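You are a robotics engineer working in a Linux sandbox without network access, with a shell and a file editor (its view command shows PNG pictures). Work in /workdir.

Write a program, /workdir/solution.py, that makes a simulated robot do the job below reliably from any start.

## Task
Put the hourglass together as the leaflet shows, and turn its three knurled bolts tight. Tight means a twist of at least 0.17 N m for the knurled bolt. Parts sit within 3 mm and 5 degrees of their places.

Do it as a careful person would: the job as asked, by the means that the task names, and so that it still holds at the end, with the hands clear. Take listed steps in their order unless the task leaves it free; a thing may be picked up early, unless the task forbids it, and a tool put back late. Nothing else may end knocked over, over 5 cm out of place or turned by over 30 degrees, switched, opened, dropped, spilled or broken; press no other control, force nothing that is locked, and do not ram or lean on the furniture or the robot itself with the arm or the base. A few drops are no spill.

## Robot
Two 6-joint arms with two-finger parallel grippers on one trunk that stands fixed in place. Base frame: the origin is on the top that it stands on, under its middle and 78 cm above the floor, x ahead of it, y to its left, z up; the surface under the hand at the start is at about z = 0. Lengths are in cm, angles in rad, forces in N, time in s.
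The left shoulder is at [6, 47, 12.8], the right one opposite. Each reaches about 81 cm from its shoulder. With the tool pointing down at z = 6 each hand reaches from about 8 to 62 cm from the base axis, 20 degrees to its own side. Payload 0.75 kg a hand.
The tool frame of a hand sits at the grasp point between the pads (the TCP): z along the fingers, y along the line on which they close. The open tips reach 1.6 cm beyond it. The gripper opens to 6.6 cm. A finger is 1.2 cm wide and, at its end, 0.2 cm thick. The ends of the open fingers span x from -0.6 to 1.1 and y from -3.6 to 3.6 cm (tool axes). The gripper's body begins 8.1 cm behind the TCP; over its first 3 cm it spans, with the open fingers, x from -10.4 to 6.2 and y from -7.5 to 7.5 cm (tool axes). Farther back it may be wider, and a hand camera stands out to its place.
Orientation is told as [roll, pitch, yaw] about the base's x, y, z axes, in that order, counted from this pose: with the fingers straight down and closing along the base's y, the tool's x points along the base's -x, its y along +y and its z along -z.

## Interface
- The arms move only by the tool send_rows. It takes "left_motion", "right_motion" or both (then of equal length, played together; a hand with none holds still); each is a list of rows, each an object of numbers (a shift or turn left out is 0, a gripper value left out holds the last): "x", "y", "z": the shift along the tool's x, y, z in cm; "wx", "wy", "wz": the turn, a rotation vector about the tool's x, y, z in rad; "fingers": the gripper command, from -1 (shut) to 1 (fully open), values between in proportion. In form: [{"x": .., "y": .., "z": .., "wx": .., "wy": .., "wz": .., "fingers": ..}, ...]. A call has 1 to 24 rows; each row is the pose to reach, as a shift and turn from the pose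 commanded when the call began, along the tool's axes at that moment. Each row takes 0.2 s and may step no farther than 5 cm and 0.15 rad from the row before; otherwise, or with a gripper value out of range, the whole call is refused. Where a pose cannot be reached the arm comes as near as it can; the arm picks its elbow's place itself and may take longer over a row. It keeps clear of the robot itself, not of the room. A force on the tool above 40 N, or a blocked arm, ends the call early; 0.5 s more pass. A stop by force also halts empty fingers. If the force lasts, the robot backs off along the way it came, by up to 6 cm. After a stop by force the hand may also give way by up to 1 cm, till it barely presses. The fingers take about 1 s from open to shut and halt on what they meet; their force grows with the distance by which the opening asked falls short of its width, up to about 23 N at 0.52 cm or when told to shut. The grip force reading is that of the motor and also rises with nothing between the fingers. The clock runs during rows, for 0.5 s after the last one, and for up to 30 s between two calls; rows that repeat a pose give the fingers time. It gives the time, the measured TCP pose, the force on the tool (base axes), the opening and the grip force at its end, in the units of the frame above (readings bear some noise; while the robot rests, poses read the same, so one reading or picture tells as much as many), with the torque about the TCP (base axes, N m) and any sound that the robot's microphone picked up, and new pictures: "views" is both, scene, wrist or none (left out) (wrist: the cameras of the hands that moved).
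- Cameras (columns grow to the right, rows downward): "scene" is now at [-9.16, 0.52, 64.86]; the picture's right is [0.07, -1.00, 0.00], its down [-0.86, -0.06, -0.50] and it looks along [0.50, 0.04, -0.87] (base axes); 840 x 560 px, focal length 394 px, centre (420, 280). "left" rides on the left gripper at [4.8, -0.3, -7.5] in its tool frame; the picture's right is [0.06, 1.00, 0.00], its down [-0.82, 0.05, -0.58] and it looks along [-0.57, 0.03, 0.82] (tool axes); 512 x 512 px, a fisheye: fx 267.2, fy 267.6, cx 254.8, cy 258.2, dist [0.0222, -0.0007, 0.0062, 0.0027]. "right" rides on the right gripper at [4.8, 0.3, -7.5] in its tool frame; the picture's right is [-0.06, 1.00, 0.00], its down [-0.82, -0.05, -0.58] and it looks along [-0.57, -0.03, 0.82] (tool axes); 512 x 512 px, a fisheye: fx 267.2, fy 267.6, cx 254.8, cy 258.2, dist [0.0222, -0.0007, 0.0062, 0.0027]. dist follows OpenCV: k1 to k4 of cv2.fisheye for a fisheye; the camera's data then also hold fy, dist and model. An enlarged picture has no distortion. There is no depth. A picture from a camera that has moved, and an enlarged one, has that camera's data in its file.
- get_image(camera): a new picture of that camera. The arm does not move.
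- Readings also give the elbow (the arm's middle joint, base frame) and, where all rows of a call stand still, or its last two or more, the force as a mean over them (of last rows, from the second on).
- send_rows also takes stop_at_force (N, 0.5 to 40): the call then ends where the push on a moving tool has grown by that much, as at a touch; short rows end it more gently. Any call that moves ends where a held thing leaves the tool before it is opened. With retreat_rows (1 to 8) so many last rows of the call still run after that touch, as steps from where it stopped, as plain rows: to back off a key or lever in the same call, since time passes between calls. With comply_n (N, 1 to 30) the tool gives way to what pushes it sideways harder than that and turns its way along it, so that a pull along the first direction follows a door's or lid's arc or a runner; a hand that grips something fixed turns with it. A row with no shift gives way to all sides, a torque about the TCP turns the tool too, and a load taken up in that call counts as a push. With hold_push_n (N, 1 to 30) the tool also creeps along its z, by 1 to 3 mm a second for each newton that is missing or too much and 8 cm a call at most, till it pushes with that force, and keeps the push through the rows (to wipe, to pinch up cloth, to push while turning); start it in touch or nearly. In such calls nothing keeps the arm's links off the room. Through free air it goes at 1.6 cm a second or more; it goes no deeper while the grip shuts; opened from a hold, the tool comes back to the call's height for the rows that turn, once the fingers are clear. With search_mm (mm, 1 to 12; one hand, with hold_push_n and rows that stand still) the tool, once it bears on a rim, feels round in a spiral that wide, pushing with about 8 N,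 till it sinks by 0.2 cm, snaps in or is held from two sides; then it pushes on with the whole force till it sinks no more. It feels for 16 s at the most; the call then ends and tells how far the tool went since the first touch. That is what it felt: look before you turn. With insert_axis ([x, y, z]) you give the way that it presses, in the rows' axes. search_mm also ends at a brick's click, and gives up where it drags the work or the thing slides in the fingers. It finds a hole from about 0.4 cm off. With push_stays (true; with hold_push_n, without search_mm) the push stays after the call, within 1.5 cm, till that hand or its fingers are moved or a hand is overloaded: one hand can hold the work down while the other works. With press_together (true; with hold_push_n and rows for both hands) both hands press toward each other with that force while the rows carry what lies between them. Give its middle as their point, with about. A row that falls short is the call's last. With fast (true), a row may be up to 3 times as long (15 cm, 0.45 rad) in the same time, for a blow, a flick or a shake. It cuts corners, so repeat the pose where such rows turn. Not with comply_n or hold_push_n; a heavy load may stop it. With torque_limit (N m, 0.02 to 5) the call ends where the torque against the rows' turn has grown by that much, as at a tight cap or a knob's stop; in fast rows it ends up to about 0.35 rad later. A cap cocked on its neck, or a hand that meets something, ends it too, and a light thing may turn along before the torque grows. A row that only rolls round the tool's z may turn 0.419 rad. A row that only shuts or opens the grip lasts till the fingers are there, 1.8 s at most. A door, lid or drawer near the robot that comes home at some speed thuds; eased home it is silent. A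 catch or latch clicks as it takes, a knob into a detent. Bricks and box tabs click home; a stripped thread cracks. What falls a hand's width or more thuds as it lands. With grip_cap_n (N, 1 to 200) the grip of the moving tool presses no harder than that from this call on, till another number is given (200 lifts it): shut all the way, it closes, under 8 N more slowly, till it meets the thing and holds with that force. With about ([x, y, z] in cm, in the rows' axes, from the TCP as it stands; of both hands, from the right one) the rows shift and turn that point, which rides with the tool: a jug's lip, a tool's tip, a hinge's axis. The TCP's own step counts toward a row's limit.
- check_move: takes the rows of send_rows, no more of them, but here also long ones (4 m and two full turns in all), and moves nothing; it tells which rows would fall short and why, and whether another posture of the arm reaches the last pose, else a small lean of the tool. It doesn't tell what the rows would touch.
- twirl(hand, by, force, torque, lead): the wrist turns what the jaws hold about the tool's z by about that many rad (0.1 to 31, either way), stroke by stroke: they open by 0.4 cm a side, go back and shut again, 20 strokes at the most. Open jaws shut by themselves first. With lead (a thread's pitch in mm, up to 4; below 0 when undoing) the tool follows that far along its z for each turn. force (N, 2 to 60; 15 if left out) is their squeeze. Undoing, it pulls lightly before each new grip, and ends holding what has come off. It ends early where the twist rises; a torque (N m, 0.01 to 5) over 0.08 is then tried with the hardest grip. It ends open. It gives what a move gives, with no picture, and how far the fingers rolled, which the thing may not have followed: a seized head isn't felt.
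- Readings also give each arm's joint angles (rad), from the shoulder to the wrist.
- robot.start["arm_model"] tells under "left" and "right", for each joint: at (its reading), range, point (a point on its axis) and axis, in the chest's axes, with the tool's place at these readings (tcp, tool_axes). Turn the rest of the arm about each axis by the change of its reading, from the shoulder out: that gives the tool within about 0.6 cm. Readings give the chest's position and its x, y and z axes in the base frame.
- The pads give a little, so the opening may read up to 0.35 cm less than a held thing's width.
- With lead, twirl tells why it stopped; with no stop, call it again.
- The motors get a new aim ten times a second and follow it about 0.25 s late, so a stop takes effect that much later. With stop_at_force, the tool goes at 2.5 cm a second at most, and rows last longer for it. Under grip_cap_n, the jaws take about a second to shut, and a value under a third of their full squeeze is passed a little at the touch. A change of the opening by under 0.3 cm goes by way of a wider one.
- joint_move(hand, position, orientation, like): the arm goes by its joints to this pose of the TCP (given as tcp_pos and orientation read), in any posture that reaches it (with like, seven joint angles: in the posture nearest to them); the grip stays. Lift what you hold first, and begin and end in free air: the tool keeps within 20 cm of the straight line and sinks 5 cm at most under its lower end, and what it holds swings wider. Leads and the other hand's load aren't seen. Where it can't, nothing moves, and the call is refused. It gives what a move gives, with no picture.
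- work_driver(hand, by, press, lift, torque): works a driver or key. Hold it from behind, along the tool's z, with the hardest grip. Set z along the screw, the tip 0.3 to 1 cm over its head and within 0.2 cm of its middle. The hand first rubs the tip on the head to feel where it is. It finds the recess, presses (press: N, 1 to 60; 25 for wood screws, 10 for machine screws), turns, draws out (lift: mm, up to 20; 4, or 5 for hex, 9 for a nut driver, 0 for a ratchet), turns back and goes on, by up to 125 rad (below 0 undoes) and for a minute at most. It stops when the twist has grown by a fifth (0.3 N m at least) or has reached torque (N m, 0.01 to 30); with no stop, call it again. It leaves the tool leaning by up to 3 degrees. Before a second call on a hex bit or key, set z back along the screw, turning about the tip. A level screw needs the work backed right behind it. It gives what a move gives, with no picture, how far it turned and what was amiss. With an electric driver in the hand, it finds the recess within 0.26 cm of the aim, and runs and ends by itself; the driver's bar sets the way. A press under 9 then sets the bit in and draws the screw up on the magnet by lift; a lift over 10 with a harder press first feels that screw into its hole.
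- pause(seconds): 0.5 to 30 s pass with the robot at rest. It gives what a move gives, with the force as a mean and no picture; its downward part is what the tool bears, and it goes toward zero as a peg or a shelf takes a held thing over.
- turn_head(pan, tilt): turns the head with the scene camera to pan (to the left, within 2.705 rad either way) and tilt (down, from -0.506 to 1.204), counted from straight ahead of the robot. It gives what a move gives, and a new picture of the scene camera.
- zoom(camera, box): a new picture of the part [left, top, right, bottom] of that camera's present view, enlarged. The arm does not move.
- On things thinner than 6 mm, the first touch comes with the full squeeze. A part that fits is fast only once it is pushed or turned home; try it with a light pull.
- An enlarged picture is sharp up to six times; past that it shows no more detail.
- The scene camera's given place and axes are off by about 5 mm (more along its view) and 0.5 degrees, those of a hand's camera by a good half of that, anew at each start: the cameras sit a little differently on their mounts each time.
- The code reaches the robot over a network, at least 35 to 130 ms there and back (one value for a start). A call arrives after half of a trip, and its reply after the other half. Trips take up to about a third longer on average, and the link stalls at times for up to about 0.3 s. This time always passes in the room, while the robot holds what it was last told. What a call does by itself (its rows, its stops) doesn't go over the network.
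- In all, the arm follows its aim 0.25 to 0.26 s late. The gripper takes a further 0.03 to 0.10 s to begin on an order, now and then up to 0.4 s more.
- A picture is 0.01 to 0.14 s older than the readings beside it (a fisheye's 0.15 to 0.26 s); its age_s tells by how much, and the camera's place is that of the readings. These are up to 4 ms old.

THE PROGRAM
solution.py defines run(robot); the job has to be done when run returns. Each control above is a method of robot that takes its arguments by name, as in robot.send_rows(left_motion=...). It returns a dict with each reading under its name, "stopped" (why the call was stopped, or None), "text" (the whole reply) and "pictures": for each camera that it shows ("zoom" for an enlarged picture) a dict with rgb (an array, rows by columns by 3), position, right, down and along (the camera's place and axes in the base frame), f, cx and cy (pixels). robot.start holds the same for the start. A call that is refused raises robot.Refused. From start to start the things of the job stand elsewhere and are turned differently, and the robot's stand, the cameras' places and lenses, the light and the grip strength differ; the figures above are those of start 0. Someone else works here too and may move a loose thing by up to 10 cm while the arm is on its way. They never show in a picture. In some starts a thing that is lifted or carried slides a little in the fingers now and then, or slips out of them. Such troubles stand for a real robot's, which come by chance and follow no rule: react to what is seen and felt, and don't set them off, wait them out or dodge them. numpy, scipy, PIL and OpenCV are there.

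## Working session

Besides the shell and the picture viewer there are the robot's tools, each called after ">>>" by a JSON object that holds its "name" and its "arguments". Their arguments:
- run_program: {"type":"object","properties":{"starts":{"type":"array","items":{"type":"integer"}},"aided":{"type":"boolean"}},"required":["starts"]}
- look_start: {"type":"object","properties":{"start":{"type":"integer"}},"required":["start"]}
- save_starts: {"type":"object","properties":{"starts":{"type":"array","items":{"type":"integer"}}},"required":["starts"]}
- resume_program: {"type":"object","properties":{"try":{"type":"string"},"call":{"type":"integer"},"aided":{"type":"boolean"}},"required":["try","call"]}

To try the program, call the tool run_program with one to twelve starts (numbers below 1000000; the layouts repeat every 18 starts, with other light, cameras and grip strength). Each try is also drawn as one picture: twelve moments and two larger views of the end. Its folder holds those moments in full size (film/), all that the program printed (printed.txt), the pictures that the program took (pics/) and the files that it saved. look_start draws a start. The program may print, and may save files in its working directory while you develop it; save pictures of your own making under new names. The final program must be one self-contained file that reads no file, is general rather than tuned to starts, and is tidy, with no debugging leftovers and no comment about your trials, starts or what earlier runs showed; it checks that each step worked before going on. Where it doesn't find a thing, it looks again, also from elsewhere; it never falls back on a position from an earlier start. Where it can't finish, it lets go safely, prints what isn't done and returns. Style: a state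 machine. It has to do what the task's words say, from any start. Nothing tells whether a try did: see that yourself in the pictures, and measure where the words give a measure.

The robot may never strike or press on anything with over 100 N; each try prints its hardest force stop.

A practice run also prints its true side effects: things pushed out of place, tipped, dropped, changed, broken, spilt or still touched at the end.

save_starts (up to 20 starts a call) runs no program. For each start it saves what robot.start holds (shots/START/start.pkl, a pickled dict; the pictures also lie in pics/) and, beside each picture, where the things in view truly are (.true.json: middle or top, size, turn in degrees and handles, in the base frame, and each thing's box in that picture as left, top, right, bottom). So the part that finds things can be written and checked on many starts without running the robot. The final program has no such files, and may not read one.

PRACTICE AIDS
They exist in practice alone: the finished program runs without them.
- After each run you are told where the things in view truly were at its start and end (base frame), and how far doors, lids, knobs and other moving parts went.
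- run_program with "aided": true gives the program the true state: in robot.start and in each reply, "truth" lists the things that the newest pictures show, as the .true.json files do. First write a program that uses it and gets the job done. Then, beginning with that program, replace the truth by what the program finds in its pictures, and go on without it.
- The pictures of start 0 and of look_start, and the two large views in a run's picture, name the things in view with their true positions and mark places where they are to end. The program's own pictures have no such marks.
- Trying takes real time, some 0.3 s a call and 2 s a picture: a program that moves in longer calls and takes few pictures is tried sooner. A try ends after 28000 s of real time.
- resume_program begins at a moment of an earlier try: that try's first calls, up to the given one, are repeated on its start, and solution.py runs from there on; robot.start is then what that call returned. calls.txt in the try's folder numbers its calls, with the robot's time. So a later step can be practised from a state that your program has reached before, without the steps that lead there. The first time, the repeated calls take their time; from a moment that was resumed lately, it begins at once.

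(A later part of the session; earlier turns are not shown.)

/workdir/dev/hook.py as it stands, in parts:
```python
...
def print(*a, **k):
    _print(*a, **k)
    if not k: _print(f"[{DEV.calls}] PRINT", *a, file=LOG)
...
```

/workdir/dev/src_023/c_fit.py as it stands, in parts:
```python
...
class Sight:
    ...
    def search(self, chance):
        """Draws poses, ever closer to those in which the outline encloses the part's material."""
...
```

```bash
cd /workdir; python3 dev/t_tight.py runs/023_start*; grep -n "TROUBLE\|NEWPOS" runs/023_start*/log.txt | grep TROUBLE | cut -c1-200
```

```text
runs/023_start1 
    r0.09 r0.19 {base 3 b1:327} w0.32 {base 0 b1:333} 
    {base 0 } r0.12 r0.25 {base 2 b2:328} w0.30 {base 0 b2:334} 
    {base 0 } r0.09 r0.11 r0.25 {base -6 b0:329} w0.35 {base 0 b0:335}
runs/023_start10 
    r0.08 r0.1 r0.23 {base 2 b2:327} w0.25 w0.25 w0.12 w0.24 w0.33 {base -1 b2:335} 
    {base 0 } 
    {base -34 b0:119 b1:50} r0.1 r0.15 {base -1 b0:324} w0.23 w0.28 {base 0 b0:333} 
    {base 0 } r0.08 r0.17 {base 0 b1:323} w0.22 w0.24 w0.30 {base 0 b1:336}
runs/023_start12 
    r0.08 r0.1 r0.24 {base 2 b1:327} w0.31 {base -1 b1:330} 
    {base 0 } r0.08 r0.09 r0.26 {base -5 b2:346} w0.35 {base -1 b2:351} 
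    {base 0 } r0.08 r0.13 r0.29 {base -15 b0:333} w0.23 w0.14 w0.30 {base -1 b0:336}
runs/023_start13 
    r0.08 r0.13 r0.19 {base 2 b1:338} w0.23 w0.32 {base -1 b1:345} 
    {base 0 } r0.08 r0.1 r0.08 r0.19 {base -4 b2:339} w0.21 w0.25 w0.22 w0.14 w0.25 w0.23 {base -1 b2:348} w0.17 w0.29 {base 0 } 
    {base 0 } r0.08 r0.09 r0.17 {base -28 b0:325} w0.18 w0.14 w0.23 w0.23 w0.11 w0.15 {base 5 b0:333} w0.21 w0.19 w0.21 w0.28 {base 0 }
runs/023_start3 
    r0.1 r0.12 {base -9 b1:326} w0.12 w0.19 w0.22 w0.26 w0.20 w0.15 {base -4 b1:345} w0.15 w0.25 w0.18 w0.10 w0.30 {base -2 } 
    {base 0 } r0.22 {base -1 b2:327} w0.26 w0.28 {base 0 b2:333} 
    {base 0 } r0.09 r0.19 {base -6 b0:337} w0.26 w0.25 w0.17 w0.20 w0.28 {base 0 b0:348}
runs/023_start4 
    r0.09 r0.2 {base -1 b1:325} w0.20 w0.29 {base 0 b1:329} 
    {base 0 } r0.19 {base 0 b2:342} w0.21 w0.15 w0.23 w0.34 {base 0 b2:352} 
    {base 0 } r0.08 r0.21 {base -7 b0:325} w0.24 w0.30 {base -1 b0:332}
runs/023_start6 
    r0.09 r0.11 r0.23 {base 9 b2:341} w0.27 {base 0 } w0.26 w0.30 {base 0 b2:348} 
    {base 0 } r0.08 r0.14 r0.31 {base -8 b0:335} w0.30 {base 0 } 
    {base 0 } r0.21 {base -3 b1:322} w0.29 {base 0 b1:328}
runs/023_start8 
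    r0.14 r0.24 {base 5 b1:325} w0.22 w0.26 w0.23 w0.10 w0.24 w0.20 {base -1 b1:331} w0.10 w0.25 w0.25 w0.15 w0.17 w0.24 {base -1 } 
    {base 0 } r0.13 r0.16 {base -5 b2:324} w0.22 w0.31 {base 0 b2:331} 
    {base 0 } r0.08 r0.16 r0.21 {base -9 b0:333} w0.04 w0.17 w0.18 w0.12 w0.14 w0.21 {base 0 } w0.15 w0.19 w0.25 w0.17 w0.14 w0.27 {base 0 }
runs/023_start9 
    r0.13 r0.28 {base 1 } w0.29 {base -1 } 
    {base 0 } r0.14 r0.33 {base 11 b2:335} w0.39 {base 0 b2:338} 
    {base 0 } r0.15 r0.35 {base -1 b0:337} w0.33 {base 0 }
runs/023_start1/log.txt:182:[77 134s] TROUBLE the fingers did not close on the sand glass
runs/023_start10/log.txt:876:[450 684s] TROUBLE the right arm did not get where it was sent
runs/023_start10/log.txt:1075:[520 811s] TROUBLE the right arm cannot reach
runs/023_start10/log.txt:1744:[815 1292s] TROUBLE the bolt's head is not to be seen
runs/023_start6/log.txt:1072:[500 744s] TROUBLE no knurled bolt is to be seen
```

```bash
cd /workdir; n=$(grep -n "STATE choose_bolt" runs/023_start10/log.txt | head -1 | cut -d: -f1); sed -n "$n,\$p" runs/023_start10/log.txt | grep -v " see " | cut -c1-170 | head -120
```

```text
[642 1019s] STATE choose_bolt step 9 cpu 93 right knurled bolt 1
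[642 1019s] STATE reach_head step 7 cpu 93 right knurled bolt 2
[643 1026s]   move l n=17 tip [27.53 35.79 25.58] err [ 0.1  -0.04 -0.1 ] dq [ 0.  2.  2. -1. -5. -1.] F [-0.6 -0.4 -2.9] gap 6.6 0.0
[644 1030s]   move r n=13 tip [28.19 -1.13 19.75] err [-0.11  0.   -0.23] dq [ 1.  2.  4.  2. -1.  2.] F [-2.1 -5.1 -3.2] gap 4.16 0.0
[647 1033s]   move r n=5 tip [28.34 -1.38 16.24] err [ 0.1   0.02 -0.17] dq [-2.  5. -3.  1.  1.  1.] F [0.1 0.7 0.9] gap 4.16 0.1
[648 1033s]   TRUTH base [23.7, -2.7, 1.3] 170.0 t0; bolt [28.0, -1.1, 9.6] -88.0 t0; bolt [20.1, 0.2, 9.6] -57.0 t0; bolt [22.9, -7.3, 9.6] -76.0 t0
[648 1033s] STATE spin step 7 cpu 94 right knurled bolt 2
[649 1036s]   roll -2.38 lag [  2. -18.  -6.  -0.  -3.  -2.] T [-0.1   0.   -0.04] F [-0.7  0.5  0.1] gap 4.16 
[650 1036s]   HEAD in tool [ 0.08 -0.14 -0.03] z -0.17 base [24.2  -2.63] 21.5
[651 1038s]   fingers r 0.00 -> 2.37 f 30.7 shift [-0.06  0.09 -0.01]
[653 1041s]   roll 2.40 lag [ -0. -17.  -0.   1.  -3.   6.] T [ 0.   -0.16  0.07] F [0.  1.  1.7] gap 2.37 
[654 1044s]   roll 2.40 lag [ -0. -18.   0.   2.  -3.   4.] T [-0.02 -0.13  0.07] F [-0.1  1.5  2.4] gap 2.37 
[655 1045s]   fingers r 3.67 -> 3.65 f 0.2 shift [ 0.   -0.   -0.02]
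[655 1045s] STATE spin step 7 cpu 95 right knurled bolt 2
[656 1048s]   roll -4.80 lag [ -0. -19.  -1.   1.  -5.  -0.] T [ 0.05 -0.09 -0.04] F [-3.5 -4.  -1.8] gap 3.65 
[657 1048s]   HEAD in tool [ 0.14 -0.07 -0.17] z -0.21 base [24.24 -2.6 ] 21.8
[658 1050s]   fingers r 0.00 -> 2.38 f 30.7 shift [-0.    0.05  0.01]
[660 1053s]   roll 2.40 lag [  0. -11. -10.   3.   5.   5.] T [-0.21  0.    0.03] F [3.3 4.1 9.8] gap 2.38 
[661 1056s]   roll 2.40 lag [  1. -13.  -8.   3.   2.   5.] T [ 0.08 -0.28  0.04] F [-0.2  0.1  0. ] gap 2.38 
[662 1057s]   fingers r 3.67 -> 3.67 f 0.0 shift [-0.02  0.   -0.02]
[662 1057s] STATE spin step 7 cpu 96 right knurled bolt 2
[663 1060s]   roll -4.80 lag [  0. -15.  -0.   1.  -5.  -2.] T [-0.08  0.05 -0.04] F [-1.1 -1.1 -0.1] gap 3.67 
[664 1060s]   HEAD in tool [ 0.14 -0.02 -0.03] z -0.28 base [24.25 -2.59] 22.0
[665 1063s]   fingers r 0.00 -> 2.4 f 30.6 shift [ 0.03  0.01 -0.02]
[667 1066s]   roll 2.40 lag [  0. -16.  -1.   1.  -4.   6.] T [ 0.07 -0.12  0.03] F [-2.5 -4.7 -3.3] gap 2.4 
[668 1068s]   roll 2.40 lag [  2. -15.  -4.  -0.  -2.   7.] T [-0.01 -0.17  0.04] F [ 0.2 -2.3  1.7] gap 2.4 
[669 1070s]   fingers r 3.67 -> 3.68 f 0.0 shift [-0.01  0.01 -0.  ]
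[669 1070s] STATE spin step 7 cpu 97 right knurled bolt 2
[670 1073s]   roll -4.80 lag [  1. -17.  -6.  -2.  -0.  -0.] T [0.02 0.01 0.03] F [-0.5  0.   0.2] gap 3.68 
[672 1075s]   inch r want [-0.01  0.04  0.26] got [-0.01 -0.04  0.17] daim [  0. -33.   0.   2.  -3.   0.] dq [-0. -4.  2.  0. -0.  1.] F -0.4
[673 1075s]   HEAD in tool [ 0.17 -0.05 -0.08] z -0.34 base [24.27 -2.56] 22.0
[674 1078s]   fingers r 0.00 -> 2.37 f 30.9 shift [0.08 0.04 0.21]
[676 1081s]   roll 2.40 lag [ -1. -14.  -5.   3.  -2.   3.] T [-0.09 -0.19  0.02] F [-2.5 -3.5  0.9] gap 2.37 
[677 1083s]   roll 2.40 lag [ -0. -14.  -5.   1.   0.   7.] T [ 0.07 -0.24  0.05] F [-0.3 -1.2  1.6] gap 2.37 
[678 1084s]   fingers r 3.67 -> 3.67 f 0.0 shift [-0.02 -0.02 -0.  ]
[678 1084s] STATE spin step 7 cpu 99 right knurled bolt 2
[679 1088s]   roll -4.80 lag [ -0. -15.  -5.   2.  -4.  -5.] T [ 0.    0.05 -0.01] F [-0.9 -2.1 -1.1] gap 3.67 
[680 1088s]   HEAD in tool [ 0.1  -0.06  0.1 ] z -0.38 base [24.26 -2.58] 22.1
[681 1090s]   fingers r 0.00 -> 2.38 f 30.8 shift [-0.01  0.02  0.  ]
[683 1093s]   roll 2.40 lag [ -1. -15.  -5.   3.  -1.   5.] T [-0.02 -0.26  0.  ] F [-1.9 -1.7 -0.1] gap 2.38 
[684 1095s]   roll 2.40 lag [ -0. -15.  -5.   1.   1.   4.] T [ 0.09 -0.14  0.04] F [0.7 1.  3.2] gap 2.38 
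[685 1096s]   fingers r 3.67 -> 3.68 f 0.1 shift [-0.01 -0.01 -0.01]
[685 1096s] STATE spin step 7 cpu 100 right knurled bolt 2
[686 1100s]   roll -4.80 lag [  1. -17.  -0.  -0.  -8.   2.] T [-0.04  0.04 -0.02] F [-1.1 -2.  -0.4] gap 3.68 
[687 1100s]   HEAD in tool [ 0.19 -0.09  0.13] z -0.44 base [24.29 -2.58] 22.1
[688 1102s]   fingers r 0.00 -> 2.35 f 31.1 shift [-0.01  0.03  0.01]
[690 1106s]   roll 2.40 lag [  1. -15.  -4.   3.   0.   6.] T [-0.01 -0.39  0.06] F [-1.4 -3.9  0.1] gap 2.35 
[691 1108s]   roll 2.40 lag [  1. -16.  -1.   4.  -6.   4.] T [ 0.04 -0.15  0.04] F [-0.1 -2.5  0.8] gap 2.38 
[692 1109s]   fingers r 3.67 -> 3.69 f 0.1 shift [-0.    0.01 -0.  ]
[692 1109s] STATE spin step 7 cpu 101 right knurled bolt 2
[693 1112s]   roll -4.80 lag [  2. -17.  -3.  -1.  -3.  -2.] T [-0.01  0.05 -0.03] F [-1.2 -1.9  0.2] gap 3.69 
[695 1115s]   inch r want [ 0.29 -0.   -0.06] got [0.17 0.05 0.04] daim [  0.   0.   0. -10.  -5.   0.] dq [ 1.  1. -3. -8. -3. -0.] F -2.6
[696 1116s]   inch r want [ 0.12 -0.05 -0.1 ] got [ 0.15 -0.05 -0.18] daim [ 0.  4.  0. -5.  0.  0.] dq [-0. -1.  8. -6. -8.  1.] F 2.2
[698 1118s]   inch r want [-0.21 -0.01  0.08] got [-0.13 -0.09  0.37] daim [  0. -32.   0.   9.   5.   0.] dq [  0.   2. -16.   3.  20.   1.] F -3.0
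[699 1120s]   inch r want [-0.08  0.08 -0.28] got [-0.06  0.13  0.01] daim [ 0. 36.  0.  4.  0.  0.] dq [  0.  -3.   5.   5. -10.  -1.] F 0.6
[700 1121s]   inch r want [-0.02 -0.06 -0.29] got [ 0.02  0.   -0.27] daim [0. 6. 0. 0. 3. 0.] dq [-0.  7. -3. -0.  3. -0.] F 0.0
[701 1121s]   HEAD in tool [0.05 0.02 0.03] z -0.52 base [24.33 -2.61] 22.0
[702 1124s]   fingers r 0.00 -> 2.36 f 30.9 shift [ 0.   -0.03 -0.05]
[704 1127s]   roll 2.40 lag [ -0. -15.  -2.   0.  -4.   5.] T [ 0.06 -0.02  0.04] F [-2.6 -4.1 -0.9] gap 2.36 
[705 1128s]   roll 0.30 lag [ -0. -16.  -1.  -2.  -6.   3.] T [ 0.04 -0.07  0.04] F [-3.2 -5.5 -0.2] gap 2.36 
[706 1129s]   roll 0.30 lag [ -1. -15.  -3.  -2.  -4.   7.] T [0.19 0.04 0.03] F [-2.8 -3.9 -2.5] gap 2.36 
[707 1130s]   roll 0.30 lag [ -1. -16.  -1.  -3.  -5.   6.] T [ 0.12 -0.07  0.06] F [-1.9 -4.8 -3. ] gap 2.36 
[708 1131s]   roll 0.30 lag [ -0. -17.  -0.  -4.  -5.  11.] T [ 0.02 -0.03  0.  ] F [-2.5 -1.3  0.1] gap 2.36 
[709 1132s]   roll 0.30 lag [ -0. -16.   0.  -5.  -4.  11.] T [ 0.09 -0.08  0.06] F [-2.2 -1.9 -0.6] gap 2.36 
[710 1134s]   roll 0.30 lag [ -0. -17.   1.  -4.  -4.  10.] T [ 0.07 -0.05  0.04] F [-1.9 -1.5  1.3] gap 2.36 
[711 1135s]   roll 0.30 lag [ -0. -18.   2.  -4.  -4.   7.] T [-0.04 -0.04  0.  ] F [-1.1  0.4  2.3] gap 2.36 
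[712 1136s]   roll 0.30 lag [  0. -16.  -1.  -3.  -1.   2.] T [-0.1   0.06  0.  ] F [0.9 4.6 8.4] gap 2.36 
[713 1138s]   fingers r 3.67 -> 3.66 f 0.0 shift [-0.03  0.02  0.  ]
[713 1138s] STATE spin step 7 cpu 104 right knurled bolt 2
[714 1142s]   roll -4.80 lag [  1. -17.  -5.  -1.   2.  -3.] T [-0.08  0.05 -0.01] F [2.4 2.8 1.8] gap 3.66 
[715 1142s]   HEAD in tool [ 0.1  -0.   -0.16] z -0.56 base [24.39 -2.62] 22.7
[716 1144s]   fingers r 0.00 -> 2.36 f 31.5 shift [ 0.   -0.   -0.02]
[718 1146s]   roll 0.30 lag [  1. -14.  -4.   1.  -2.   6.] T [ 0.07 -0.06  0.01] F [1.2 0.5 4. ] gap 2.36 
[719 1147s]   roll 0.30 lag [  1. -14.  -6.   1.  -1.   6.] T [-0.03  0.    0.02] F [1.  2.3 6.5] gap 2.36 
[720 1148s]   roll 0.30 lag [  0. -14.  -4.   2.  -2.   3.] T [-0.01  0.    0.01] F [-0.2  2.4  8. ] gap 2.36 
[721 1150s]   roll 0.30 lag [  1. -13.  -6.   1.   0.   7.] T [ 0.08 -0.11 -0.01] F [-0.1  0.6  3.7] gap 2.36 
[722 1151s]   roll 0.30 lag [  1. -13.  -7.   0.   1.   8.] T [ 0.15 -0.29  0.04] F [-1.8 -1.8  1.2] gap 2.36 
[723 1152s]   roll 0.30 lag [  1. -12.  -9.   1.   2.   7.] T [-0.02 -0.07  0.03] F [1.2 2.8 6.9] gap 2.36 
[724 1153s]   roll 0.30 lag [  1. -13.  -6.   0.  -0.   5.] T [ 0.06 -0.28  0.01] F [-2.2 -0.8  1.1] gap 2.36 
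[725 1154s]   roll 0.30 lag [ -1. -15.  -4.   2.  -5.   4.] T [ 0.   -0.03  0.03] F [-2.4 -4.4 -0.3] gap 2.36 
[726 1155s]   roll 0.30 lag [ -0. -16.  -2.   0.  -6.   9.] T [ 0.06 -0.13  0.08] F [-2.6 -4.7 -0.9] gap 2.36 
[727 1156s]   roll 0.30 lag [ -0. -15.  -3.  -0.  -5.   4.] T [0.02 0.04 0.03] F [0.9 2.7 4.4] gap 2.36 
[728 1158s]   roll 0.30 lag [  0. -15.  -3.  -2.  -4.  10.] T [ 0.29 -0.02  0.1 ] F [-3.  -5.8  0.2] gap 2.36 
[729 1159s]   roll 0.30 lag [ -0. -17.  -0.  -1.  -7.  19.] T [ 0.05 -0.07  0.23] F [-1.7 -4.7 -1.3] gap 2.36 
[730 1161s]   fingers r 3.67 -> 3.7 f 0.1 shift [-0.02 -0.01 -0.01]
[731 1161s]   TRUTH base [23.8, -2.8, 1.3] 172.0 t0; bolt [28.1, -1.1, 9.1] -53.0 t0; bolt [20.2, 0.1, 9.6] -56.0 t0; bolt [23.2, -7.3, 9.6] -75.0 t0
[731 1161s] STATE tighten step 7 cpu 105 right knurled bolt 2
[732 1163s]   roll -1.70 lag [ -0. -17.   4.  -0.  -8.  -5.] T [0.07 0.01 0.  ] F [-2.2 -5.6 -2.7] gap 3.7 
[734 1165s]   inch r want [-0.    0.14  0.01] got [0.07 0.17 0.01] daim [ 0.  0.  0.  3. -5.  0.] dq [-1.  0. -0.  2. -8. -8.] F 2.3
[735 1165s]   HEAD in tool [ 0.35  0.08 -0.  ] z -0.65 base [24.36 -2.72] 22.8
[736 1167s]   fingers r 0.00 -> 2.38 f 30.5 shift [-0.04  0.01 -0.02]
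[738 1169s]   wring T 0.25 lag [  0. -15.  -3.   0.  -6.  25.] F [-1.9 -4.9 -4. ] gap 2.38
[739 1170s]   wring T 0.25 lag [  1. -14.  -4.  -1.  -5.  28.] F [-2.7 -5.2 -3.9] gap 2.4
[740 1171s]   wring T 0.12 lag [ -1. -16.  -1.   2.  -8.  16.] F [-4.3 -7.1 -3.9] gap 2.4
[741 1172s]   wring T 0.24 lag [ -1. -14.  -4.   2.  -4.  19.] F [-0.1 -1.3  0. ] gap 2.37
[742 1173s]   wring T 0.33 lag [ -0. -16.  -1.  -1.  -6.  29.] F [-1.  -2.2 -0.6] gap 2.37
[743 1174s]   fingers r 3.67 -> 3.68 f 0.1 shift [ 0.01 -0.01  0.  ]
[743 1174s]   TWISTS [0.3] drag 0.030 turned 37.2
[744 1174s]   TRUTH base [23.8, -2.8, 1.3] 171.0 t0; bolt [28.1, -1.1, 9.1] -62.0 t0; bolt [20.3, 0.1, 9.6] -56.0 t0; bolt [23.1, -7.3, 9.6] -76.0 t0
[744 1174s] STATE judge step 7 cpu 106 right knurled bolt 2
[746 1177s]   roll -0.12 lag [  1. -17.  -4.  -1.   0.  -4.] T [ 0.05 -0.04  0.  ] F [-1.1 -2.5 -0.5] gap 3.68 
[747 1180s]   move r n=8 tip [28.63 -0.94 19.82] err [-0.06 -0.02  0.06] dq [ 0. -2.  1.  1.  1.  2.] F [-1.6 -2.  -1.4] gap 3.68 0.1
[747 1180s] STATE choose_bolt step 7 cpu 108 right knurled bolt 2
[747 1180s] STATE reach_head step 8 cpu 108 left knurled bolt 3
[748 1185s]   move r n=19 tip [ 28.78 -35.42  25.93] err [ 0.07 -0.04  0.17] dq [-2. -2. -3. -1. -1. -5.] F [1.1 0.6 0.9] gap 3.68 0.0
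[749 1190s]   move l n=19 tip [20.41  0.68 19.93] err [-0.12  0.07 -0.09] dq [ 2. -2.  6. -1. -1.  4.] F [ 0.8  0.4 -0.6] gap 4.21 0.1
[751 1193s]   inch l want [ 0.11 -0.26  0.08] got [ 0.04 -0.28  0.32] daim [  0.   0.   0.  -3. -14.  -3.] dq [ 1.  0. -9.  1. -5. -9.] F -2.1
[753 1196s]   move l n=5 tip [20.66  0.68 16.92] err [0.16 0.09 0.37] dq [-3. -8.  0. -2.  0. -1.] F [-1.1  4.3 -1.8] gap 4.21 0.1
[754 1197s]   inch l want [-0.15 -0.09 -0.36] got [-0.17 -0.17 -0.38] daim [ 0. 11.  0.  8.  0.  0.] dq [ 0. 12. -8. 10.  5.  0.] F -2.4
[755 1197s]   TRUTH base [23.8, -2.8, 1.3] 171.0 t0; bolt [28.1, -1.1, 9.1] -62.0 t0; bolt [20.3, 0.1, 9.6] -56.0 t0; bolt [23.1, -7.3, 9.6] -76.0 t0
[755 1197s] STATE spin step 8 cpu 110 left knurled bolt 3
[756 1199s]   roll -2.42 lag [  0.  -8. -11.  -2.   4.   7.] T [-0.06 -0.03 -0.04] F [-0.8  4.3 -2. ] gap 4.21 
[757 1199s]   HEAD in tool [ 0.02 -0.07  0.22] z -0.22 base [24.35 -2.78] 22.0
[758 1202s]   fingers l 0.00 -> 2.38 f 31.0 shift [ 0.06 -0.05 -0.01]
[760 1205s]   roll 2.40 lag [  1. -11.  -9.   1.   1.  -8.] T [0.01 0.04 0.  ] F [ 0.  -0.2  1.8] gap 2.38 
[761 1207s]   roll 2.40 lag [  1. -12.  -8.   1.   1.  -9.] T [0.09 0.02 0.06] F [-0.1  0.  -0.4] gap 2.38 
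[762 1208s]   fingers l 3.67 -> 3.67 f 0.0 shift [-0.05  0.01  0.01]
[762 1208s] STATE spin step 8 cpu 110 left knurled bolt 3
[763 1212s]   roll -4.80 lag [  1. -14.  -7.   1.  -1.  10.] T [-0.07  0.   -0.02] F [-0.5  3.3 -1. ] gap 3.67 
[764 1212s]   HEAD in tool [0.01 0.02 0.18] z -0.29 base [24.35 -2.78] 21.5
```

```bash
cd /workdir; n=$(grep -n "STATE reach_head" runs/023_start13/log.txt | tail -1 | cut -d: -f1); sed -n "$n,\$p" runs/023_start13/log.txt | grep -v " see \|STATE\|fingers" | cut -c1-150 | head -75
```

```text
[736 1085s]   move r n=7 tip [ 27.65 -11.75  20.01] err [0.07 0.18 0.04] dq [-1.  6. -8.  3.  2. -1.] F [1.4 2.  0.7] gap 4.22 0.1
[738 1087s]   inch r want [-0.08 -0.28 -0.08] got [-0.02 -0.33 -0.09] daim [ 0.  0.  0. -3. 14.  0.] dq [-0. -1.  2. -7. 11. -1.] F 0.6
[740 1090s]   move r n=4 tip [ 27.48 -12.32  16.61] err [ 0.04 -0.09  0.12] dq [-1. -3.  1. -2.  1.  6.] F [-1.7 -3.2 -1.2] gap 4.22 0.1
[741 1090s]   TRUTH base [29.0, -7.3, 1.3] -74.0 t0; bolt [25.7, -4.2, 9.1] -65.0 t0; bolt [27.9, -11.8, 9.6] -62.0 t0; bolt [33.4, -6.0, 9.1] -30.0 t
[742 1093s]   roll -2.39 lag [ -1. -15.  -2.  -0.  -5.  -2.] T [-0.1   0.04 -0.02] F [-0.5 -0.3 -0.4] gap 4.22 
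[744 1095s]   inch r want [-0.21  0.12 -0.19] got [-0.07  0.16 -0.01] daim [0. 8. 0. 9. 1. 0.] dq [-1.  0. -0.  8. -5. -2.] F 1.7
[745 1096s]   inch r want [-0.15 -0.04 -0.18] got [-0.1  -0.02 -0.05] daim [0. 4. 0. 4. 5. 0.] dq [1. 1. 0. 1. 3. 2.] F -1.1
[746 1096s]   HEAD in tool [ 0.02 -0.05  0.16] z -0.01 base [28.66 -7.28] 16.5
[749 1102s]   NEWPOS walnut pillar [33.6 -6.6  8.4] yaw -156.0 tilt 0
[749 1102s]   NEWPOS knurled bolt [33.6 -6.6  9.1] yaw -33.0 tilt 0
[749 1102s]   roll 2.40 lag [  1. -11.  -4.   3.  -0.   3.] T [0.01 0.11 0.01] F [ 0.7 -1.2  2.6] gap 2.39 
[750 1104s]   roll 2.40 lag [  2. -11.  -2.   8. -10.   1.] T [0.   0.04 0.06] F [-3.2 -6.8  2.3] gap 2.39 
[752 1108s]   roll -4.80 lag [  0. -12.  -2.   1.  -3.  -9.] T [ 0.06 -0.03 -0.02] F [-1.6 -2.1  0. ] gap 3.69 
[754 1111s]   inch r want [-0.11 -0.19 -0.05] got [-0.01 -0.06 -0.  ] daim [0. 0. 0. 0. 9. 0.] dq [-0.  1. -1. -1.  4. -5.] F 0.5
[755 1112s]   inch r want [-0.1  -0.13 -0.05] got [-0.16 -0.15 -0.03] daim [0. 0. 0. 2. 6. 7.] dq [ 0.  0.  1.  2.  9. -0.] F 1.2
[756 1112s]   HEAD in tool [ 0.12 -0.01  0.1 ] z -0.06 base [28.77 -7.59] 13.5
[759 1118s]   NEWPOS walnut pillar [ 27.6 -12.2   8.4] yaw -148.0 tilt 0
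[759 1118s]   NEWPOS three-armed top plate [30.3 -7.6 14.8] yaw -80.0 tilt 0
[759 1118s]   NEWPOS knurled bolt [ 27.6 -12.2   9.5] yaw -113.0 tilt 0
[759 1118s]   roll 2.40 lag [  1. -10.  -4.   2.   1.   4.] T [0.13 0.07 0.03] F [-0.2 -2.3  1.2] gap 2.38 
[760 1120s]   roll 2.40 lag [  2. -11.  -3.   2.  -8.   8.] T [ 0.06 -0.04  0.06] F [-2.3 -4.9 -0.3] gap 2.38 
[762 1125s]   roll -4.80 lag [ -1. -12.  -1.   2.  -3.  -6.] T [-0.04  0.05 -0.01] F [-0.1 -0.7  0.8] gap 3.67 
[764 1127s]   inch r want [-0.23  0.04 -0.06] got [-0.18  0.02 -0.02] daim [0. 0. 0. 9. 4. 0.] dq [ 0. -0.  1.  8.  2. -6.] F 0.6
[765 1127s]   HEAD in tool [ 0.04 -0.06  0.06] z -0.06 base [28.74 -7.64] 12.6
[768 1133s]   roll 2.40 lag [ -1. -11.  -4.   1.  -7.   4.] T [0.01 0.07 0.03] F [-1.8 -3.5  1.4] gap 2.39 
[769 1135s]   roll 2.40 lag [ -1. -12.  -4.  -1.  -6.   4.] T [0.02 0.04 0.04] F [-2.1 -4.1 -0.7] gap 2.39 
[771 1140s]   roll -4.80 lag [ -1. -14.   0.   1.  -6.  -8.] T [-0.06  0.04 -0.03] F [-0.9  0.7  0.8] gap 3.69 
[773 1142s]   inch r want [-0.33  0.13  0.01] got [-0.25  0.14 -0.04] daim [ 0.  0.  0. 14.  3.  0.] dq [ 0. -0.  1. 14. -1. -3.] F -0.5
[775 1145s]   inch r want [-0.12 -0.03  0.02] got [-0.03 -0.05 -0.01] daim [0. 0. 0. 3. 3. 0.] dq [-0. -0.  0.  1.  2. -0.] F 0.4
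[776 1145s]   HEAD in tool [ 0.05  0.07 -0.01] z -0.06 base [28.68 -7.65] 10.4
[779 1150s]   roll 2.40 lag [  0. -10.  -5.   0.  -3.   6.] T [0.01 0.01 0.  ] F [-1.4 -3.5  0. ] gap 2.39 
[780 1152s]   roll 2.40 lag [ -0. -12.  -4.   1.  -4.   5.] T [ 0.   -0.07  0.05] F [-1.6 -3.7  1.5] gap 2.4 
[782 1157s]   roll -4.80 lag [  0. -13.  -1.  -1.  -4.  -5.] T [-0.03  0.02  0.  ] F [-0.1 -1.2 -0.6] gap 3.66 
[784 1160s]   inch r want [-0.13 -0.09  0.02] got [-0.01 -0.   -0.02] daim [0. 0. 0. 3. 6. 0.] dq [ 0. -0.  1.  0. -0.  0.] F 0.4
[785 1161s]   inch r want [-0.12 -0.09  0.04] got [-0.11 -0.09 -0.02] daim [0. 0. 0. 2. 5. 0.] dq [ 0. -0.  1.  1.  5. -5.] F 0.6
[786 1161s]   HEAD in tool [ 0.07  0.01 -0.03] z -0.12 base [28.61 -7.65] 8.5
[789 1166s]   NEWPOS sand glass [29.  -7.8  8. ] yaw -165.0 tilt 0
[789 1166s]   roll 2.40 lag [ -0. -10.  -3.   5.   2.   1.] T [-0.04 -0.01  0.07] F [3.  0.5 0.6] gap 2.4 
[790 1169s]   roll 2.40 lag [  1. -10.  -4.   3.  -2.  10.] T [ 0.1  -0.11  0.03] F [-1.7 -4.   1.7] gap 2.4 
[792 1174s]   roll -4.80 lag [ -1. -11.  -2.  -1.  -4.  -4.] T [-0.07  0.01  0.01] F [-1.  -0.6 -0.5] gap 3.7 
[794 1176s]   inch r want [-0.16 -0.03  0.01] got [ 0.01  0.   -0.01] daim [0. 0. 0. 5. 5. 0.] dq [-0.  0.  0. -0. -0. -0.] F 1.2
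[795 1178s]   inch r want [-0.17 -0.03  0.02] got [-0.14 -0.08  0.01] daim [0. 0. 0. 5. 4. 0.] dq [-2. -0.  0.  7.  6. -2.] F -0.7
[796 1178s]   HEAD in tool [ 0.09 -0.03  0.02] z -0.17 base [28.56 -7.7 ] 6.5
[799 1184s]   NEWPOS dark cork ring [28.9 -7.9 13.3] yaw 164.0 tilt 0
[799 1184s]   NEWPOS walnut pillar [33.4 -7.4  8.4] yaw -163.0 tilt 0
[799 1184s]   NEWPOS knurled bolt [33.4 -7.4  9.1] yaw -40.0 tilt 0
[799 1184s]   roll 2.40 lag [ -1. -11.  -2.   5.   1.   5.] T [-0.12 -0.02  0.05] F [1.8 0.1 0.8] gap 2.43 
[800 1186s]   NEWPOS hourglass base [28.7 -7.8  1.3] yaw -86.0 tilt 1
[800 1186s]   NEWPOS walnut pillar [ 26.8 -11.9   8.4] yaw -155.0 tilt 1
[800 1186s]   NEWPOS knurled bolt [26.3 -4.   9.2] yaw -78.0 tilt 1
[800 1186s]   NEWPOS knurled bolt [ 26.8 -12.    9.3] yaw 105.0 tilt 1
[800 1186s]   roll 2.40 lag [  1. -12.  -1.   1.  -6.   8.] T [-0.01 -0.1   0.04] F [-0.7 -2.8  2. ] gap 2.44 
[802 1192s]   roll -4.80 lag [ -1. -12.  -2.   2.   0.  -2.] T [-0.06  0.08 -0.02] F [0.8 0.8 1. ] gap 3.72 
[804 1194s]   inch r want [-0.27  0.07  0.06] got [-0.17  0.02  0.01] daim [ 0.  0.  0. 10.  4.  0.] dq [-0. -1.  1.  8.  2. -1.] F -0.1
[805 1196s]   inch r want [-0.09  0.05  0.05] got [-0.12  0.06 -0.03] daim [0. 0. 0. 4. 0. 0.] dq [-0.  1.  0.  6. -0. -1.] F -0.4
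[807 1198s]   inch r want [-0.12 -0.1   0.03] got [-0.14 -0.12  0.02] daim [0. 0. 0. 2. 5. 0.] dq [-1.  1. -2.  4. 11.  0.] F 0.0
[808 1198s]   HEAD in tool [ 0.11 -0.03  0.01] z -0.17 base [28.43 -7.72] 4.0
[811 1204s]   NEWPOS dark cork ring [28.8 -8.   2.6] yaw 154.0 tilt 0
[811 1204s]   roll 2.40 lag [ -1. -10.  -3.   6.   5.   3.] T [ 0.06 -0.07  0.05] F [1.3 0.5 1.3] gap 2.43 
[812 1205s]   roll 0.30 lag [ -0. -10.  -3.   7.   3.   1.] T [ 0.16 -0.01  0.03] F [ 0.7 -1.5 -1.1] gap 2.42 
[813 1206s]   roll 0.30 lag [  1. -11.  -2.   6.   0.  10.] T [0.1  0.   0.05] F [ 1. -2.  2.] gap 2.4 
[814 1207s]   roll 0.30 lag [  2. -11.  -2.   5.  -0.   7.] T [ 0.21 -0.13  0.03] F [ 0.4 -1.3 -0.3] gap 2.4 
[815 1208s]   roll 0.30 lag [  3. -11.  -2.   2.  -1.  11.] T [ 0.27 -0.1   0.04] F [-1.3 -3.1 -0.3] gap 2.37 
[816 1209s]   roll 0.30 lag [ -0. -13.  -0.   4.  -4.  -1.] T [ 0.24 -0.03  0.03] F [-0.6 -4.6  2.4] gap 2.38 
[817 1210s]   NEWPOS walnut pillar [26.4 -3.9  8.4] yaw -112.0 tilt 1
[817 1210s]   roll 0.30 lag [ -0. -13.   1.   2.  -6.   3.] T [ 0.13 -0.04  0.02] F [-2.7 -4.8  3.6] gap 2.43 
[818 1212s]   roll 0.30 lag [ -1. -12.  -1.   4.  -5.   1.] T [-0.02 -0.07  0.06] F [-2.1 -3.1  6.1] gap 2.43 
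[819 1213s]   roll 0.30 lag [ -2. -13.   1.   4.  -9.   5.] T [-0.01 -0.01  0.06] F [-3.1 -4.8  0.8] gap 2.43 
[821 1218s]   roll -4.80 lag [ -1. -12.  -0.   2.  -3.  -4.] T [-0.08  0.    0.02] F [0.5 0.5 0.5] gap 3.62 
[824 1223s]   move r n=1 tip [ 25.95 -11.45  16.19] err [ 0.05  0.31 -0.14] dq [ 2.  9. -8.  1. -2.  2.] F [2.3 3.6 1. ] gap 3.62 0.0
[825 1224s]   inch r want [-0.04 -0.3   0.14] got [-0.11 -0.33  0.18] daim [ 0. -7.  0. -7. 13.  0.] dq [ 1. -4. -0. -5. 15. -1.] F 1.1
[827 1226s]   inch r want [ 0.14 -0.03 -0.11] got [ 0.05 -0.1  -0.18] daim [ 0. 28.  0. -5. -3.  0.] dq [ 0. -2.  8. -5. -7.  0.] F 0.5
[828 1228s]   inch r want [0.09 0.07 0.08] got [ 0.04 -0.01  0.01] daim [  0. -28.   0.  -2.  -4.   0.] dq [ 1.  0. -1. -3. -0.  2.] F -0.3
[829 1228s]   HEAD in tool [ 0.21 -0.03 -0.03] z -0.17 base [28.26 -7.79] -0.7
[832 1232s]   roll 0.30 lag [ -1. -10.  -3.   1.   1.   2.] T [0.23 0.03 0.04] F [ 0.9 -0.9  0.6] gap 2.39 
```

```bash
cd /workdir; for s in 1 3 4 6 8 9 10 12 13; do echo "start $s"; grep "HEAD in\|STATE reach_head" runs/023_start$s/log.txt | python3 -c "
import sys,re
out=[]
for l in sys.stdin:
    if 'reach_head' in l: out.append('\n   '); continue
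    m=re.search(r'tool \[(.*?)\] z (\S+) base \[(.*?)\] (\S+)',l); v=[float(x) for x in m[1].split()]
    out.append('%.2f/%.0f'%(16.2+float(m[2])+v[2],float(m[4])))
print(' '.join(out))"; done
```

```text
start 1

    15.93/1 15.79/2 15.75/2 15.94/2 15.71/2 15.65/2 15.52/3 15.58/4 15.56/4 
    16.37/4 16.29/4 16.23/4 16.10/4 16.03/4 15.91/5 15.85/6 15.77/6 15.58/6 
    16.08/6 16.00/6 15.94/6 15.85/6 15.98/5 15.88/4 15.78/4 15.68/3 15.61/2
start 3

    16.17/8 16.20/7 15.91/6 16.02/6 15.85/5 15.85/4 15.54/1 15.48/0 15.40/-1 15.66/-3 
    15.94/-7 15.80/-6 15.80/-6 15.78/-5 15.69/-6 15.66/-6 15.72/-8 15.61/-11 15.59/-9 
    16.35/-9 16.31/-10 16.24/-11 16.33/-12 16.24/-12 16.22/-11 16.23/-11 16.23/-10 15.64/-14
start 4

    15.95/-2 16.24/-2 16.07/-2 15.95/-2 16.10/-3 16.05/-3 16.05/-3 15.98/-4 15.83/-3 
    16.03/-4 16.06/-5 15.91/-5 15.75/-5 15.92/-4 15.82/-4 15.71/-4 15.52/-4 15.60/-4 
    16.26/-4 16.17/-6 16.07/-8 15.91/-9 15.79/-9 15.69/-10 15.62/-10 15.50/-10 15.36/-10
start 6

    16.13/33 16.11/35 15.87/34 15.91/38 16.02/39 16.03/39 15.87/40 15.88/41 15.68/42 15.73/42 
    15.84/42 15.96/42 15.85/41 15.78/40 15.72/39 15.64/39 15.63/37 15.49/36 15.58/32 
    16.21/34 16.12/34 16.04/34 15.93/34 15.82/34 15.72/34 15.68/33 15.60/33 15.52/31
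start 8

    16.08/3 15.99/4 16.25/4 15.90/5 16.08/5 15.89/6 15.93/7 15.87/7 15.51/8 15.39/7 
    16.20/6 16.00/5 15.99/4 15.94/4 15.91/4 15.76/4 15.74/4 15.63/4 15.61/2 
    16.22/1 16.15/1 16.11/0 16.05/-0 15.98/-0 15.90/-1 15.88/-2 15.88/-2 16.10/-8 15.60/-8
start 9

    16.09/17 15.95/18 16.38/18 16.18/18 16.09/18 15.93/17 15.85/17 15.84/17 16.01/18 
    16.24/17 16.11/18 16.35/21 16.25/24 16.12/25 15.93/25 16.04/26 15.90/27 15.70/28 
    16.27/28 16.15/28 16.07/27 16.00/28 15.90/28 15.81/28 15.99/28 15.95/27 15.75/27
start 10

    16.00/22 15.82/22 15.89/22 15.78/22 15.92/22 15.89/22 15.71/22 15.48/23 15.55/23 
    16.20/22 16.09/22 16.04/21 15.91/21 15.73/21 15.58/20 15.43/20 
    15.54/-12 15.63/-14 
    16.17/-14 16.05/-14 15.98/-14 15.93/-14 15.84/-14 15.73/-15 15.55/-15 15.50/-15 15.57/-13
start 12

    16.20/1 16.08/2 16.02/3 15.91/3 15.80/4 15.82/3 15.71/3 15.71/4 15.43/4 
    15.96/3 16.09/2 16.00/2 15.87/2 15.78/1 15.70/1 15.89/0 15.65/-1 15.53/-2 
    16.28/-3 16.27/-5 16.31/-5 16.01/-5 16.04/-6 16.11/-7 16.09/-9 16.19/-10 15.73/-14
start 13

    16.01/20 16.13/21 16.08/22 16.01/23 15.97/22 15.95/23 15.69/23 15.44/23 15.70/22 
    16.07/21 16.06/21 16.04/20 15.94/20 15.80/20 15.73/18 15.68/18 15.61/18 15.55/17 15.58/15 
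    16.35/16 16.24/14 16.20/13 16.13/10 16.05/8 16.05/6 16.04/4 16.00/-1 16.00/-7 15.71/-7
```

```bash
cd /workdir; sed -n "835,900p" runs/023_start10/log.txt | grep -v "see . \(base\|pillar\|top\)" | cut -c1-175; echo ......; sed -n "1035,1085p" runs/023_start10/log.txt | grep -v "see . \(base\|pillar\|top\)" | cut -c1-175
```

```text
[430 644s]   see l knurled bolt 3: True n 31 sup 0.97 sur 0.2 dbt 3.0 off [-0.01 -0.01  0.  ] [-0.  0.  0.] (wide 0.97)
[430 644s]   MISS [ 0.03   0.044 13.347] lean [0.007 0.02 ]  True
[430 644s] STATE enter step 8 cpu 56 right knurled bolt 3
[431 646s]   inch r want [-0.    0.01 -0.25] got [-0.1   0.14  0.04] daim [ 0. 29.  0.  0.  0.  0.] dq [ 1. -1.  1.  2. -4.  0.] F -1.3 off 0.165 h 0.28
[432 648s]   inch r want [ 0.1  -0.13  0.  ] got [-0.01 -0.08 -0.04] daim [ 0.  0.  0. -5.  2.  0.] dq [-0. -0.  1.  0.  2. -0.] F 0.1 off 0.120 h 0.25
[433 649s]   inch r want [ 0.1  -0.06 -0.25] got [-0.01 -0.16 -0.22] daim [ 0.  5.  0. -2.  1.  0.] dq [ 2.  4. -2. -4.  6.  1.] F -1.8 off 0.151 h 0.02
[434 650s]   inch r want [ 0.11  0.1  -0.25] got [ 0.3   0.14 -0.04] daim [ 0.  6.  0. -2. -4.  0.] dq [-0.  2.  1. -7. -7. -0.] F -0.3 off 0.192 h -0.02
[435 652s]   inch r want [-0.19 -0.03 -0.25] got [-0.04 -0.04 -0.19] daim [0. 4. 0. 6. 4. 0.] dq [ 1.  2.  2. -0. -0.  1.] F 1.1 off 0.148 h -0.21
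[436 653s]   inch r want [-0.15  0.01 -0.25] got [-0.29  0.04 -0.25] daim [0. 5. 0. 3. 1. 0.] dq [-0.  6. -3. 10.  4. -1.] F -0.7 off 0.148 h -0.46
[437 653s]   see r knurled bolt 3: True n 64 sup 0.88 sur 0.2 dbt 3.2 off [ 0.    0.01 -0.  ] [-0.    -0.001  0.   ] 
[438 653s]   see l knurled bolt 3: True n 30 sup 0.97 sur 0.5 dbt 3.6 off [-0.02 -0.01  0.01] [-0.001  0.001  0.   ] (wide 0.97)
[438 653s]   MISS [-0.151  0.088 12.612] lean [0.014 0.035]  True
[438 653s] STATE insert step 8 cpu 57 right knurled bolt 3
[439 657s]   move r n=8 tip [20.59  0.45 27.73] err [-0.08  0.33 -0.15] dq [  1.  11. -11.   7.   2.  -4.] F [1.  2.3 0.1] gap 2.35 31.3
[440 660s]   move r n=8 tip [20.8   0.23 25.  ] err [0.12 0.11 0.02] dq [-2.  4. -5.  1. -0.  2.] F [ 0.3  2.9 -0.1] gap 2.35 30.8
[441 663s]   move r n=8 tip [20.6   0.18 22.21] err [-0.1   0.06  0.13] dq [ 2.  1. -6.  1.  6. -0.] F [0.4 0.7 0.8] gap 2.35 31.0
[442 666s]   move r n=8 tip [20.73  0.15 19.11] err [ 0.01  0.03 -0.06] dq [ 1.  2. -1. -5.  0. 10.] F [0.2 0.9 1.6] gap 2.35 30.7
[443 669s]   NEWPOS walnut pillar [22.8 -7.3  8.4] yaw -143.0 tilt 0
[443 669s]   move r n=8 tip [20.62  0.54 17.54] err [-0.12  0.43  1.26] dq [  4. -13. -13.   1.  -6.   5.] F [-2.4 -0.6 12.6] gap 2.37 31.4
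[444 670s]   inch r want [ 0.   0.  -0.2] got [0.02 0.08 0.01] daim [ 0.  8.  0.  0. -1.  0.] dq [ 0. -1.  3. -1. -6.  1.] F 12.4 off 0.961 h -11.83
[445 672s]   inch r want [ 0.   0.  -0.2] got [ 0.01 -0.09 -0.02] daim [ 0.  4.  0.  0. -1.  0.] dq [ -3.   1.  -2.   8.   5. -11.] F 12.0 off 0.866 h -11.85
[446 673s]   inch r want [ 0.   0.  -0.2] got [-0.    0.04  0.  ] daim [ 0.  4.  0.  0. -1.  0.] dq [ 0. -1.  2. -1. -3.  1.] F 13.4 off 0.905 h -11.84
[447 673s]   see r knurled bolt 3: False n 41 sup 0.27 sur 0.4 dbt 0.9 off [0.   0.   0.01] [-0.  0.  0.] (wide 0.79)
[448 673s]   see l knurled bolt 3: False n 25 sup 0.16 sur 0.2 dbt 2.1 off [-0.    0.    0.01] [ 0.  0. -0.] (wide 0.44)
[448 673s]   MISS [0.329 0.811 1.274] lean [-0.017 -0.03 ]  False
[448 673s] STATE peck step 8 cpu 59 right knurled bolt 3
[450 684s]   move r n=31 tip [20.96  1.07 28.45] err [ 0.19  0.1  -1.79] dq [-2. 25. 11. -2.  6.  2.] F [-1.7 -3.4 -4.1] gap 2.37 30.9
[450 684s] TROUBLE the right arm did not get where it was sent
[450] PRINT setback at the bolt 2: the right arm did not get where it was sent
[450 684s] STATE recover step 8 cpu 59 right knurled bolt 3
[451 686s]   move r n=8 tip [21.21  1.19 30.35] err [ 0.26  0.12 -1.1 ] dq [-4. 17.  4.  0.  4. -1.] F [-1.2 -3.3 -4.4] gap 2.37 31.5
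[452 690s]   move r n=9 tip [21.3   1.39 32.52] err [ 0.09  0.2  -0.83] dq [ 1. 16. -1. -3.  7.  1.] F [-1.1 -1.  -2.4] gap 2.37 31.4
[455 697s]   move r n=21 tip [ 28.89 -35.23  25.63] err [ 0.15  0.13 -0.14] dq [-1.  6.  0.  3. -5.  0.] F [ 1.  -0.2  0.3] gap 2.37 30.4
[457 703s]   move l n=24 tip [27.41 35.99 25.86] err [0.03 0.16 0.16] dq [-6. -1. -4. -0.  5. -9.] F [-2.4  1.4 -2.3] gap 6.6 0.1
[457 703s] STATE find_base step 8 cpu 60 right knurled bolt 3
[459 703s] STATE tour step 8 cpu 60 right knurled bolt 3
[460 707s]   move l n=9 tip [18.43 13.15 27.53] err [-0.1   0.12 -0.24] dq [ 6. -5. 13. -7. -6.  5.] F [-0.4  0.8 -2.3] gap 6.6 0.0
[462 711s]   move l n=12 tip [24.64  4.19 23.49] err [-0.26  0.02 -0.02] dq [ 5. -2.  4. -1.  1.  5.] F [-1.4  3.6 -2.2] gap 6.6 0.0
[464 716s]   move l n=18 tip [18.8   2.45 23.33] err [-0.21  0.05 -0.1 ] dq [ 5. -4.  9. -2. -4.  3.] F [ 1.6 -3.9  1.3] gap 6.6 0.1
[467 722s]   move l n=23 tip [31.33 17.12 25.55] err [-0.16  0.08 -0.12] dq [ 3. -5.  9. -4. -3. -1.] F [ 1.1 -1.   0.8] gap 6.6 0.0
[469 728s]   move l n=18 tip [14.71 23.39 24.35] err [-0.03 -0.04 -0.33] dq [ 1.  3.  7.  1. -5. -4.] F [ 1.8 -1.6  1.8] gap 6.6 0.0
[471 731s]   move l n=10 tip [27.22 35.84 25.7 ] err [-0.16  0.   -0.01] dq [ 3. -0. -0. -1.  7.  4.] F [-2.   0.4 -1.4] gap 6.6 0.0
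[471 731s] STATE survey step 8 cpu 60 right knurled bolt 3
......
[501 782s]   see r knurled bolt 3: True n 52 sup 1.00 sur 0.8 dbt 3.4 off [ 0.02  0.03 -0.01] [ 0.001 -0.     0.002] 
[502 782s]   see l knurled bolt 3: True n 29 sup 0.97 sur 0.2 dbt 5.8 off [-0.   -0.01 -0.01] [-0.001  0.001  0.   ] (wide 0.92)
[502 782s]   MISS [ 0.164  0.301 13.157] lean [0.01  0.043]  True
[503 784s]   inch r want [-0.04 -0.1   0.14] got [-0.09 -0.23 -0.15] daim [  0. -25.   0.   1.   4.   0.] dq [ 0.  0. -0.  2.  9. -0.] F -0.7 off 0.138 h -0.09
[504 786s]   inch r want [0.05 0.13 0.29] got [-0.02  0.12  0.04] daim [ 0. -4.  0. -4. -6.  4.] dq [-0. -0.  1.  2. -5. -2.] F -1.2 off 0.069 h -0.05
[505 787s]   inch r want [0.07 0.02 0.25] got [0.08 0.08 0.29] daim [ 0. -4.  0. -2. -1.  0.] dq [-1. -5.  1. -2. -5. -0.] F 0.4 off 0.062 h 0.24
[506 787s]   see r knurled bolt 3: True n 52 sup 1.00 sur 0.8 dbt 3.3 off [ 0.02  0.03 -0.01] [ 0.002 -0.001  0.001] 
[507 787s]   see l knurled bolt 3: True n 30 sup 1.00 sur 0.2 dbt 5.3 off [-0.   -0.01 -0.01] [-0.001  0.001  0.   ] (wide 0.92)
[507 787s]   MISS [ 0.136  0.282 13.32 ] lean [0.01  0.039]  True
[508 789s]   inch r want [-0.02 -0.1  -0.02] got [ 0.01 -0.08 -0.01] daim [0. 0. 0. 0. 4. 0.] dq [ 0. -1. -0. -3.  3.  3.] F 0.7 off 0.039 h 0.21
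[509 789s]   see r knurled bolt 3: True n 52 sup 1.00 sur 0.6 dbt 3.3 off [ 0.02  0.02 -0.01] [ 0.001 -0.001  0.001] 
[510 789s]   see l knurled bolt 3: True n 30 sup 1.00 sur 0.2 dbt 4.2 off [ 0. -0. -0.] [-0.001  0.001  0.   ] (wide 0.89)
[510 789s]   MISS [ 0.149  0.209 13.292] lean [0.01  0.041]  True
[510 789s] STATE enter step 8 cpu 71 right knurled bolt 3
[511 791s]   inch r want [-0.04 -0.04 -0.25] got [-0.19 -0.04 -0.09] daim [ 0. 26.  0.  3.  2.  0.] dq [1. 1. 0. 4. 3. 4.] F 0.5 off 0.149 h 0.10
[512 792s]   inch r want [ 0.15 -0.01 -0.25] got [ 0.18  0.01 -0.28] daim [ 0.  5.  0. -6.  0.  0.] dq [-0.  5.  3. -7. -4.  1.] F -2.0 off 0.033 h -0.18
[513 794s]   inch r want [-0.03 -0.02 -0.25] got [-0.01 -0.03 -0.02] daim [0. 5. 0. 3. 1. 0.] dq [-0.  1. -1.  1.  2. -1.] F -0.4 off 0.025 h -0.20
[514 795s]   inch r want [-0.02  0.01 -0.25] got [-0.04  0.03 -0.31] daim [0. 5. 0. 0. 0. 0.] dq [ 2.  7. -2. -4.  2.  6.] F -1.6 off 0.022 h -0.51
[515 795s]   see r knurled bolt 3: True n 53 sup 1.00 sur 0.5 dbt 3.3 off [ 0.01  0.02 -0.  ] [ 0.001 -0.001  0.   ] 
[516 795s]   see l knurled bolt 3: True n 31 sup 1.00 sur 1.0 dbt 5.8 off [-0.06 -0.03 -0.03] [-0.003  0.003 -0.   ] (wide 1.00)
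[516 795s]   MISS [ 0.043  0.131 12.557] lean [0.017 0.058]  True
[516 795s] STATE insert step 8 cpu 72 right knurled bolt 3
[517 799s]   move r n=9 tip [20.87  0.73 29.39] err [0.23 0.28 0.05] dq [-5.  9. -8.  6. -7. -9.] F [1.2 2.7 0.7] gap 2.38 30.9
[518 802s]   move r n=8 tip [20.65  0.52 26.58] err [0.03 0.11 0.14] dq [ 1.  2. -6. -3.  3. -2.] F [0.1 0.8 1.2] gap 2.38 31.4
[519 805s]   move r n=10 tip [20.73  0.46 23.55] err [0.13 0.08 0.02] dq [-1.  4. -6. -2.  5.  2.] F [0.6 0.4 0.4] gap 2.38 31.2
[520 811s]   move r n=20 tip [20.65  0.41 20.63] err [ 0.08  0.05 -0.  ] dq [ -2.   2.  -1. -10.  -4.   7.] F [-0.1  1.7  0.8] gap 2.38 31.2
[520 811s] TROUBLE the right arm cannot reach
[520] PRINT setback at the bolt 2: the right arm cannot reach
[520 811s] STATE recover step 8 cpu 72 right knurled bolt 3
[521 815s]   move r n=16 tip [20.75  0.31 23.47] err [ 0.1  -0.1  -0.16] dq [-2. -0.  3. -2.  1.  1.] F [-0.2 -0.5 -2.2] gap 2.38 30.8
[522 818s]   move r n=9 tip [20.73  0.3  26.3 ] err [-0.02 -0.01 -0.18] dq [-2.  1.  2. 11. -1. -7.] F [-0.3  0.  -2.7] gap 2.38 31.4
[523 821s]   move r n=7 tip [20.62  0.32 29.19] err [-0.11  0.01 -0.11] dq [ 1.  0.  1.  8.  0. -7.] F [-0.7  0.1 -3.2] gap 2.38 30.5
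[524 824s]   move r n=7 tip [20.48  0.17 32.11] err [-0.14 -0.14 -0.08] dq [ 1. -5.  7.  3. -1. -2.] F [-0.3 -0.9 -3.8] gap 2.38 30.6
[525 827s]   move r n=7 tip [20.6   0.11 35.23] err [ 0.12 -0.06  0.12] dq [-1.  0. -5. -4.  6.  3.] F [-0.2 -2.  -3.6] gap 2.38 30.7
[527 833s]   move r n=21 tip [ 28.77 -35.3   26.08] err [0.04 0.08 0.32] dq [ -2.  -0. -10.   5.   4.  -3.] F [0.8 0.8 0. ] gap 2.38 31.1
[529 840s]   move l n=25 tip [27.41 35.92 25.68] err [-0.01  0.1  -0.01] dq [ 0.  2. -2. -4.  5.  1.] F [-0.5  0.9 -2.5] gap 6.6 0.0
[529 840s] STATE find_base step 8 cpu 72 right knurled bolt 3
```

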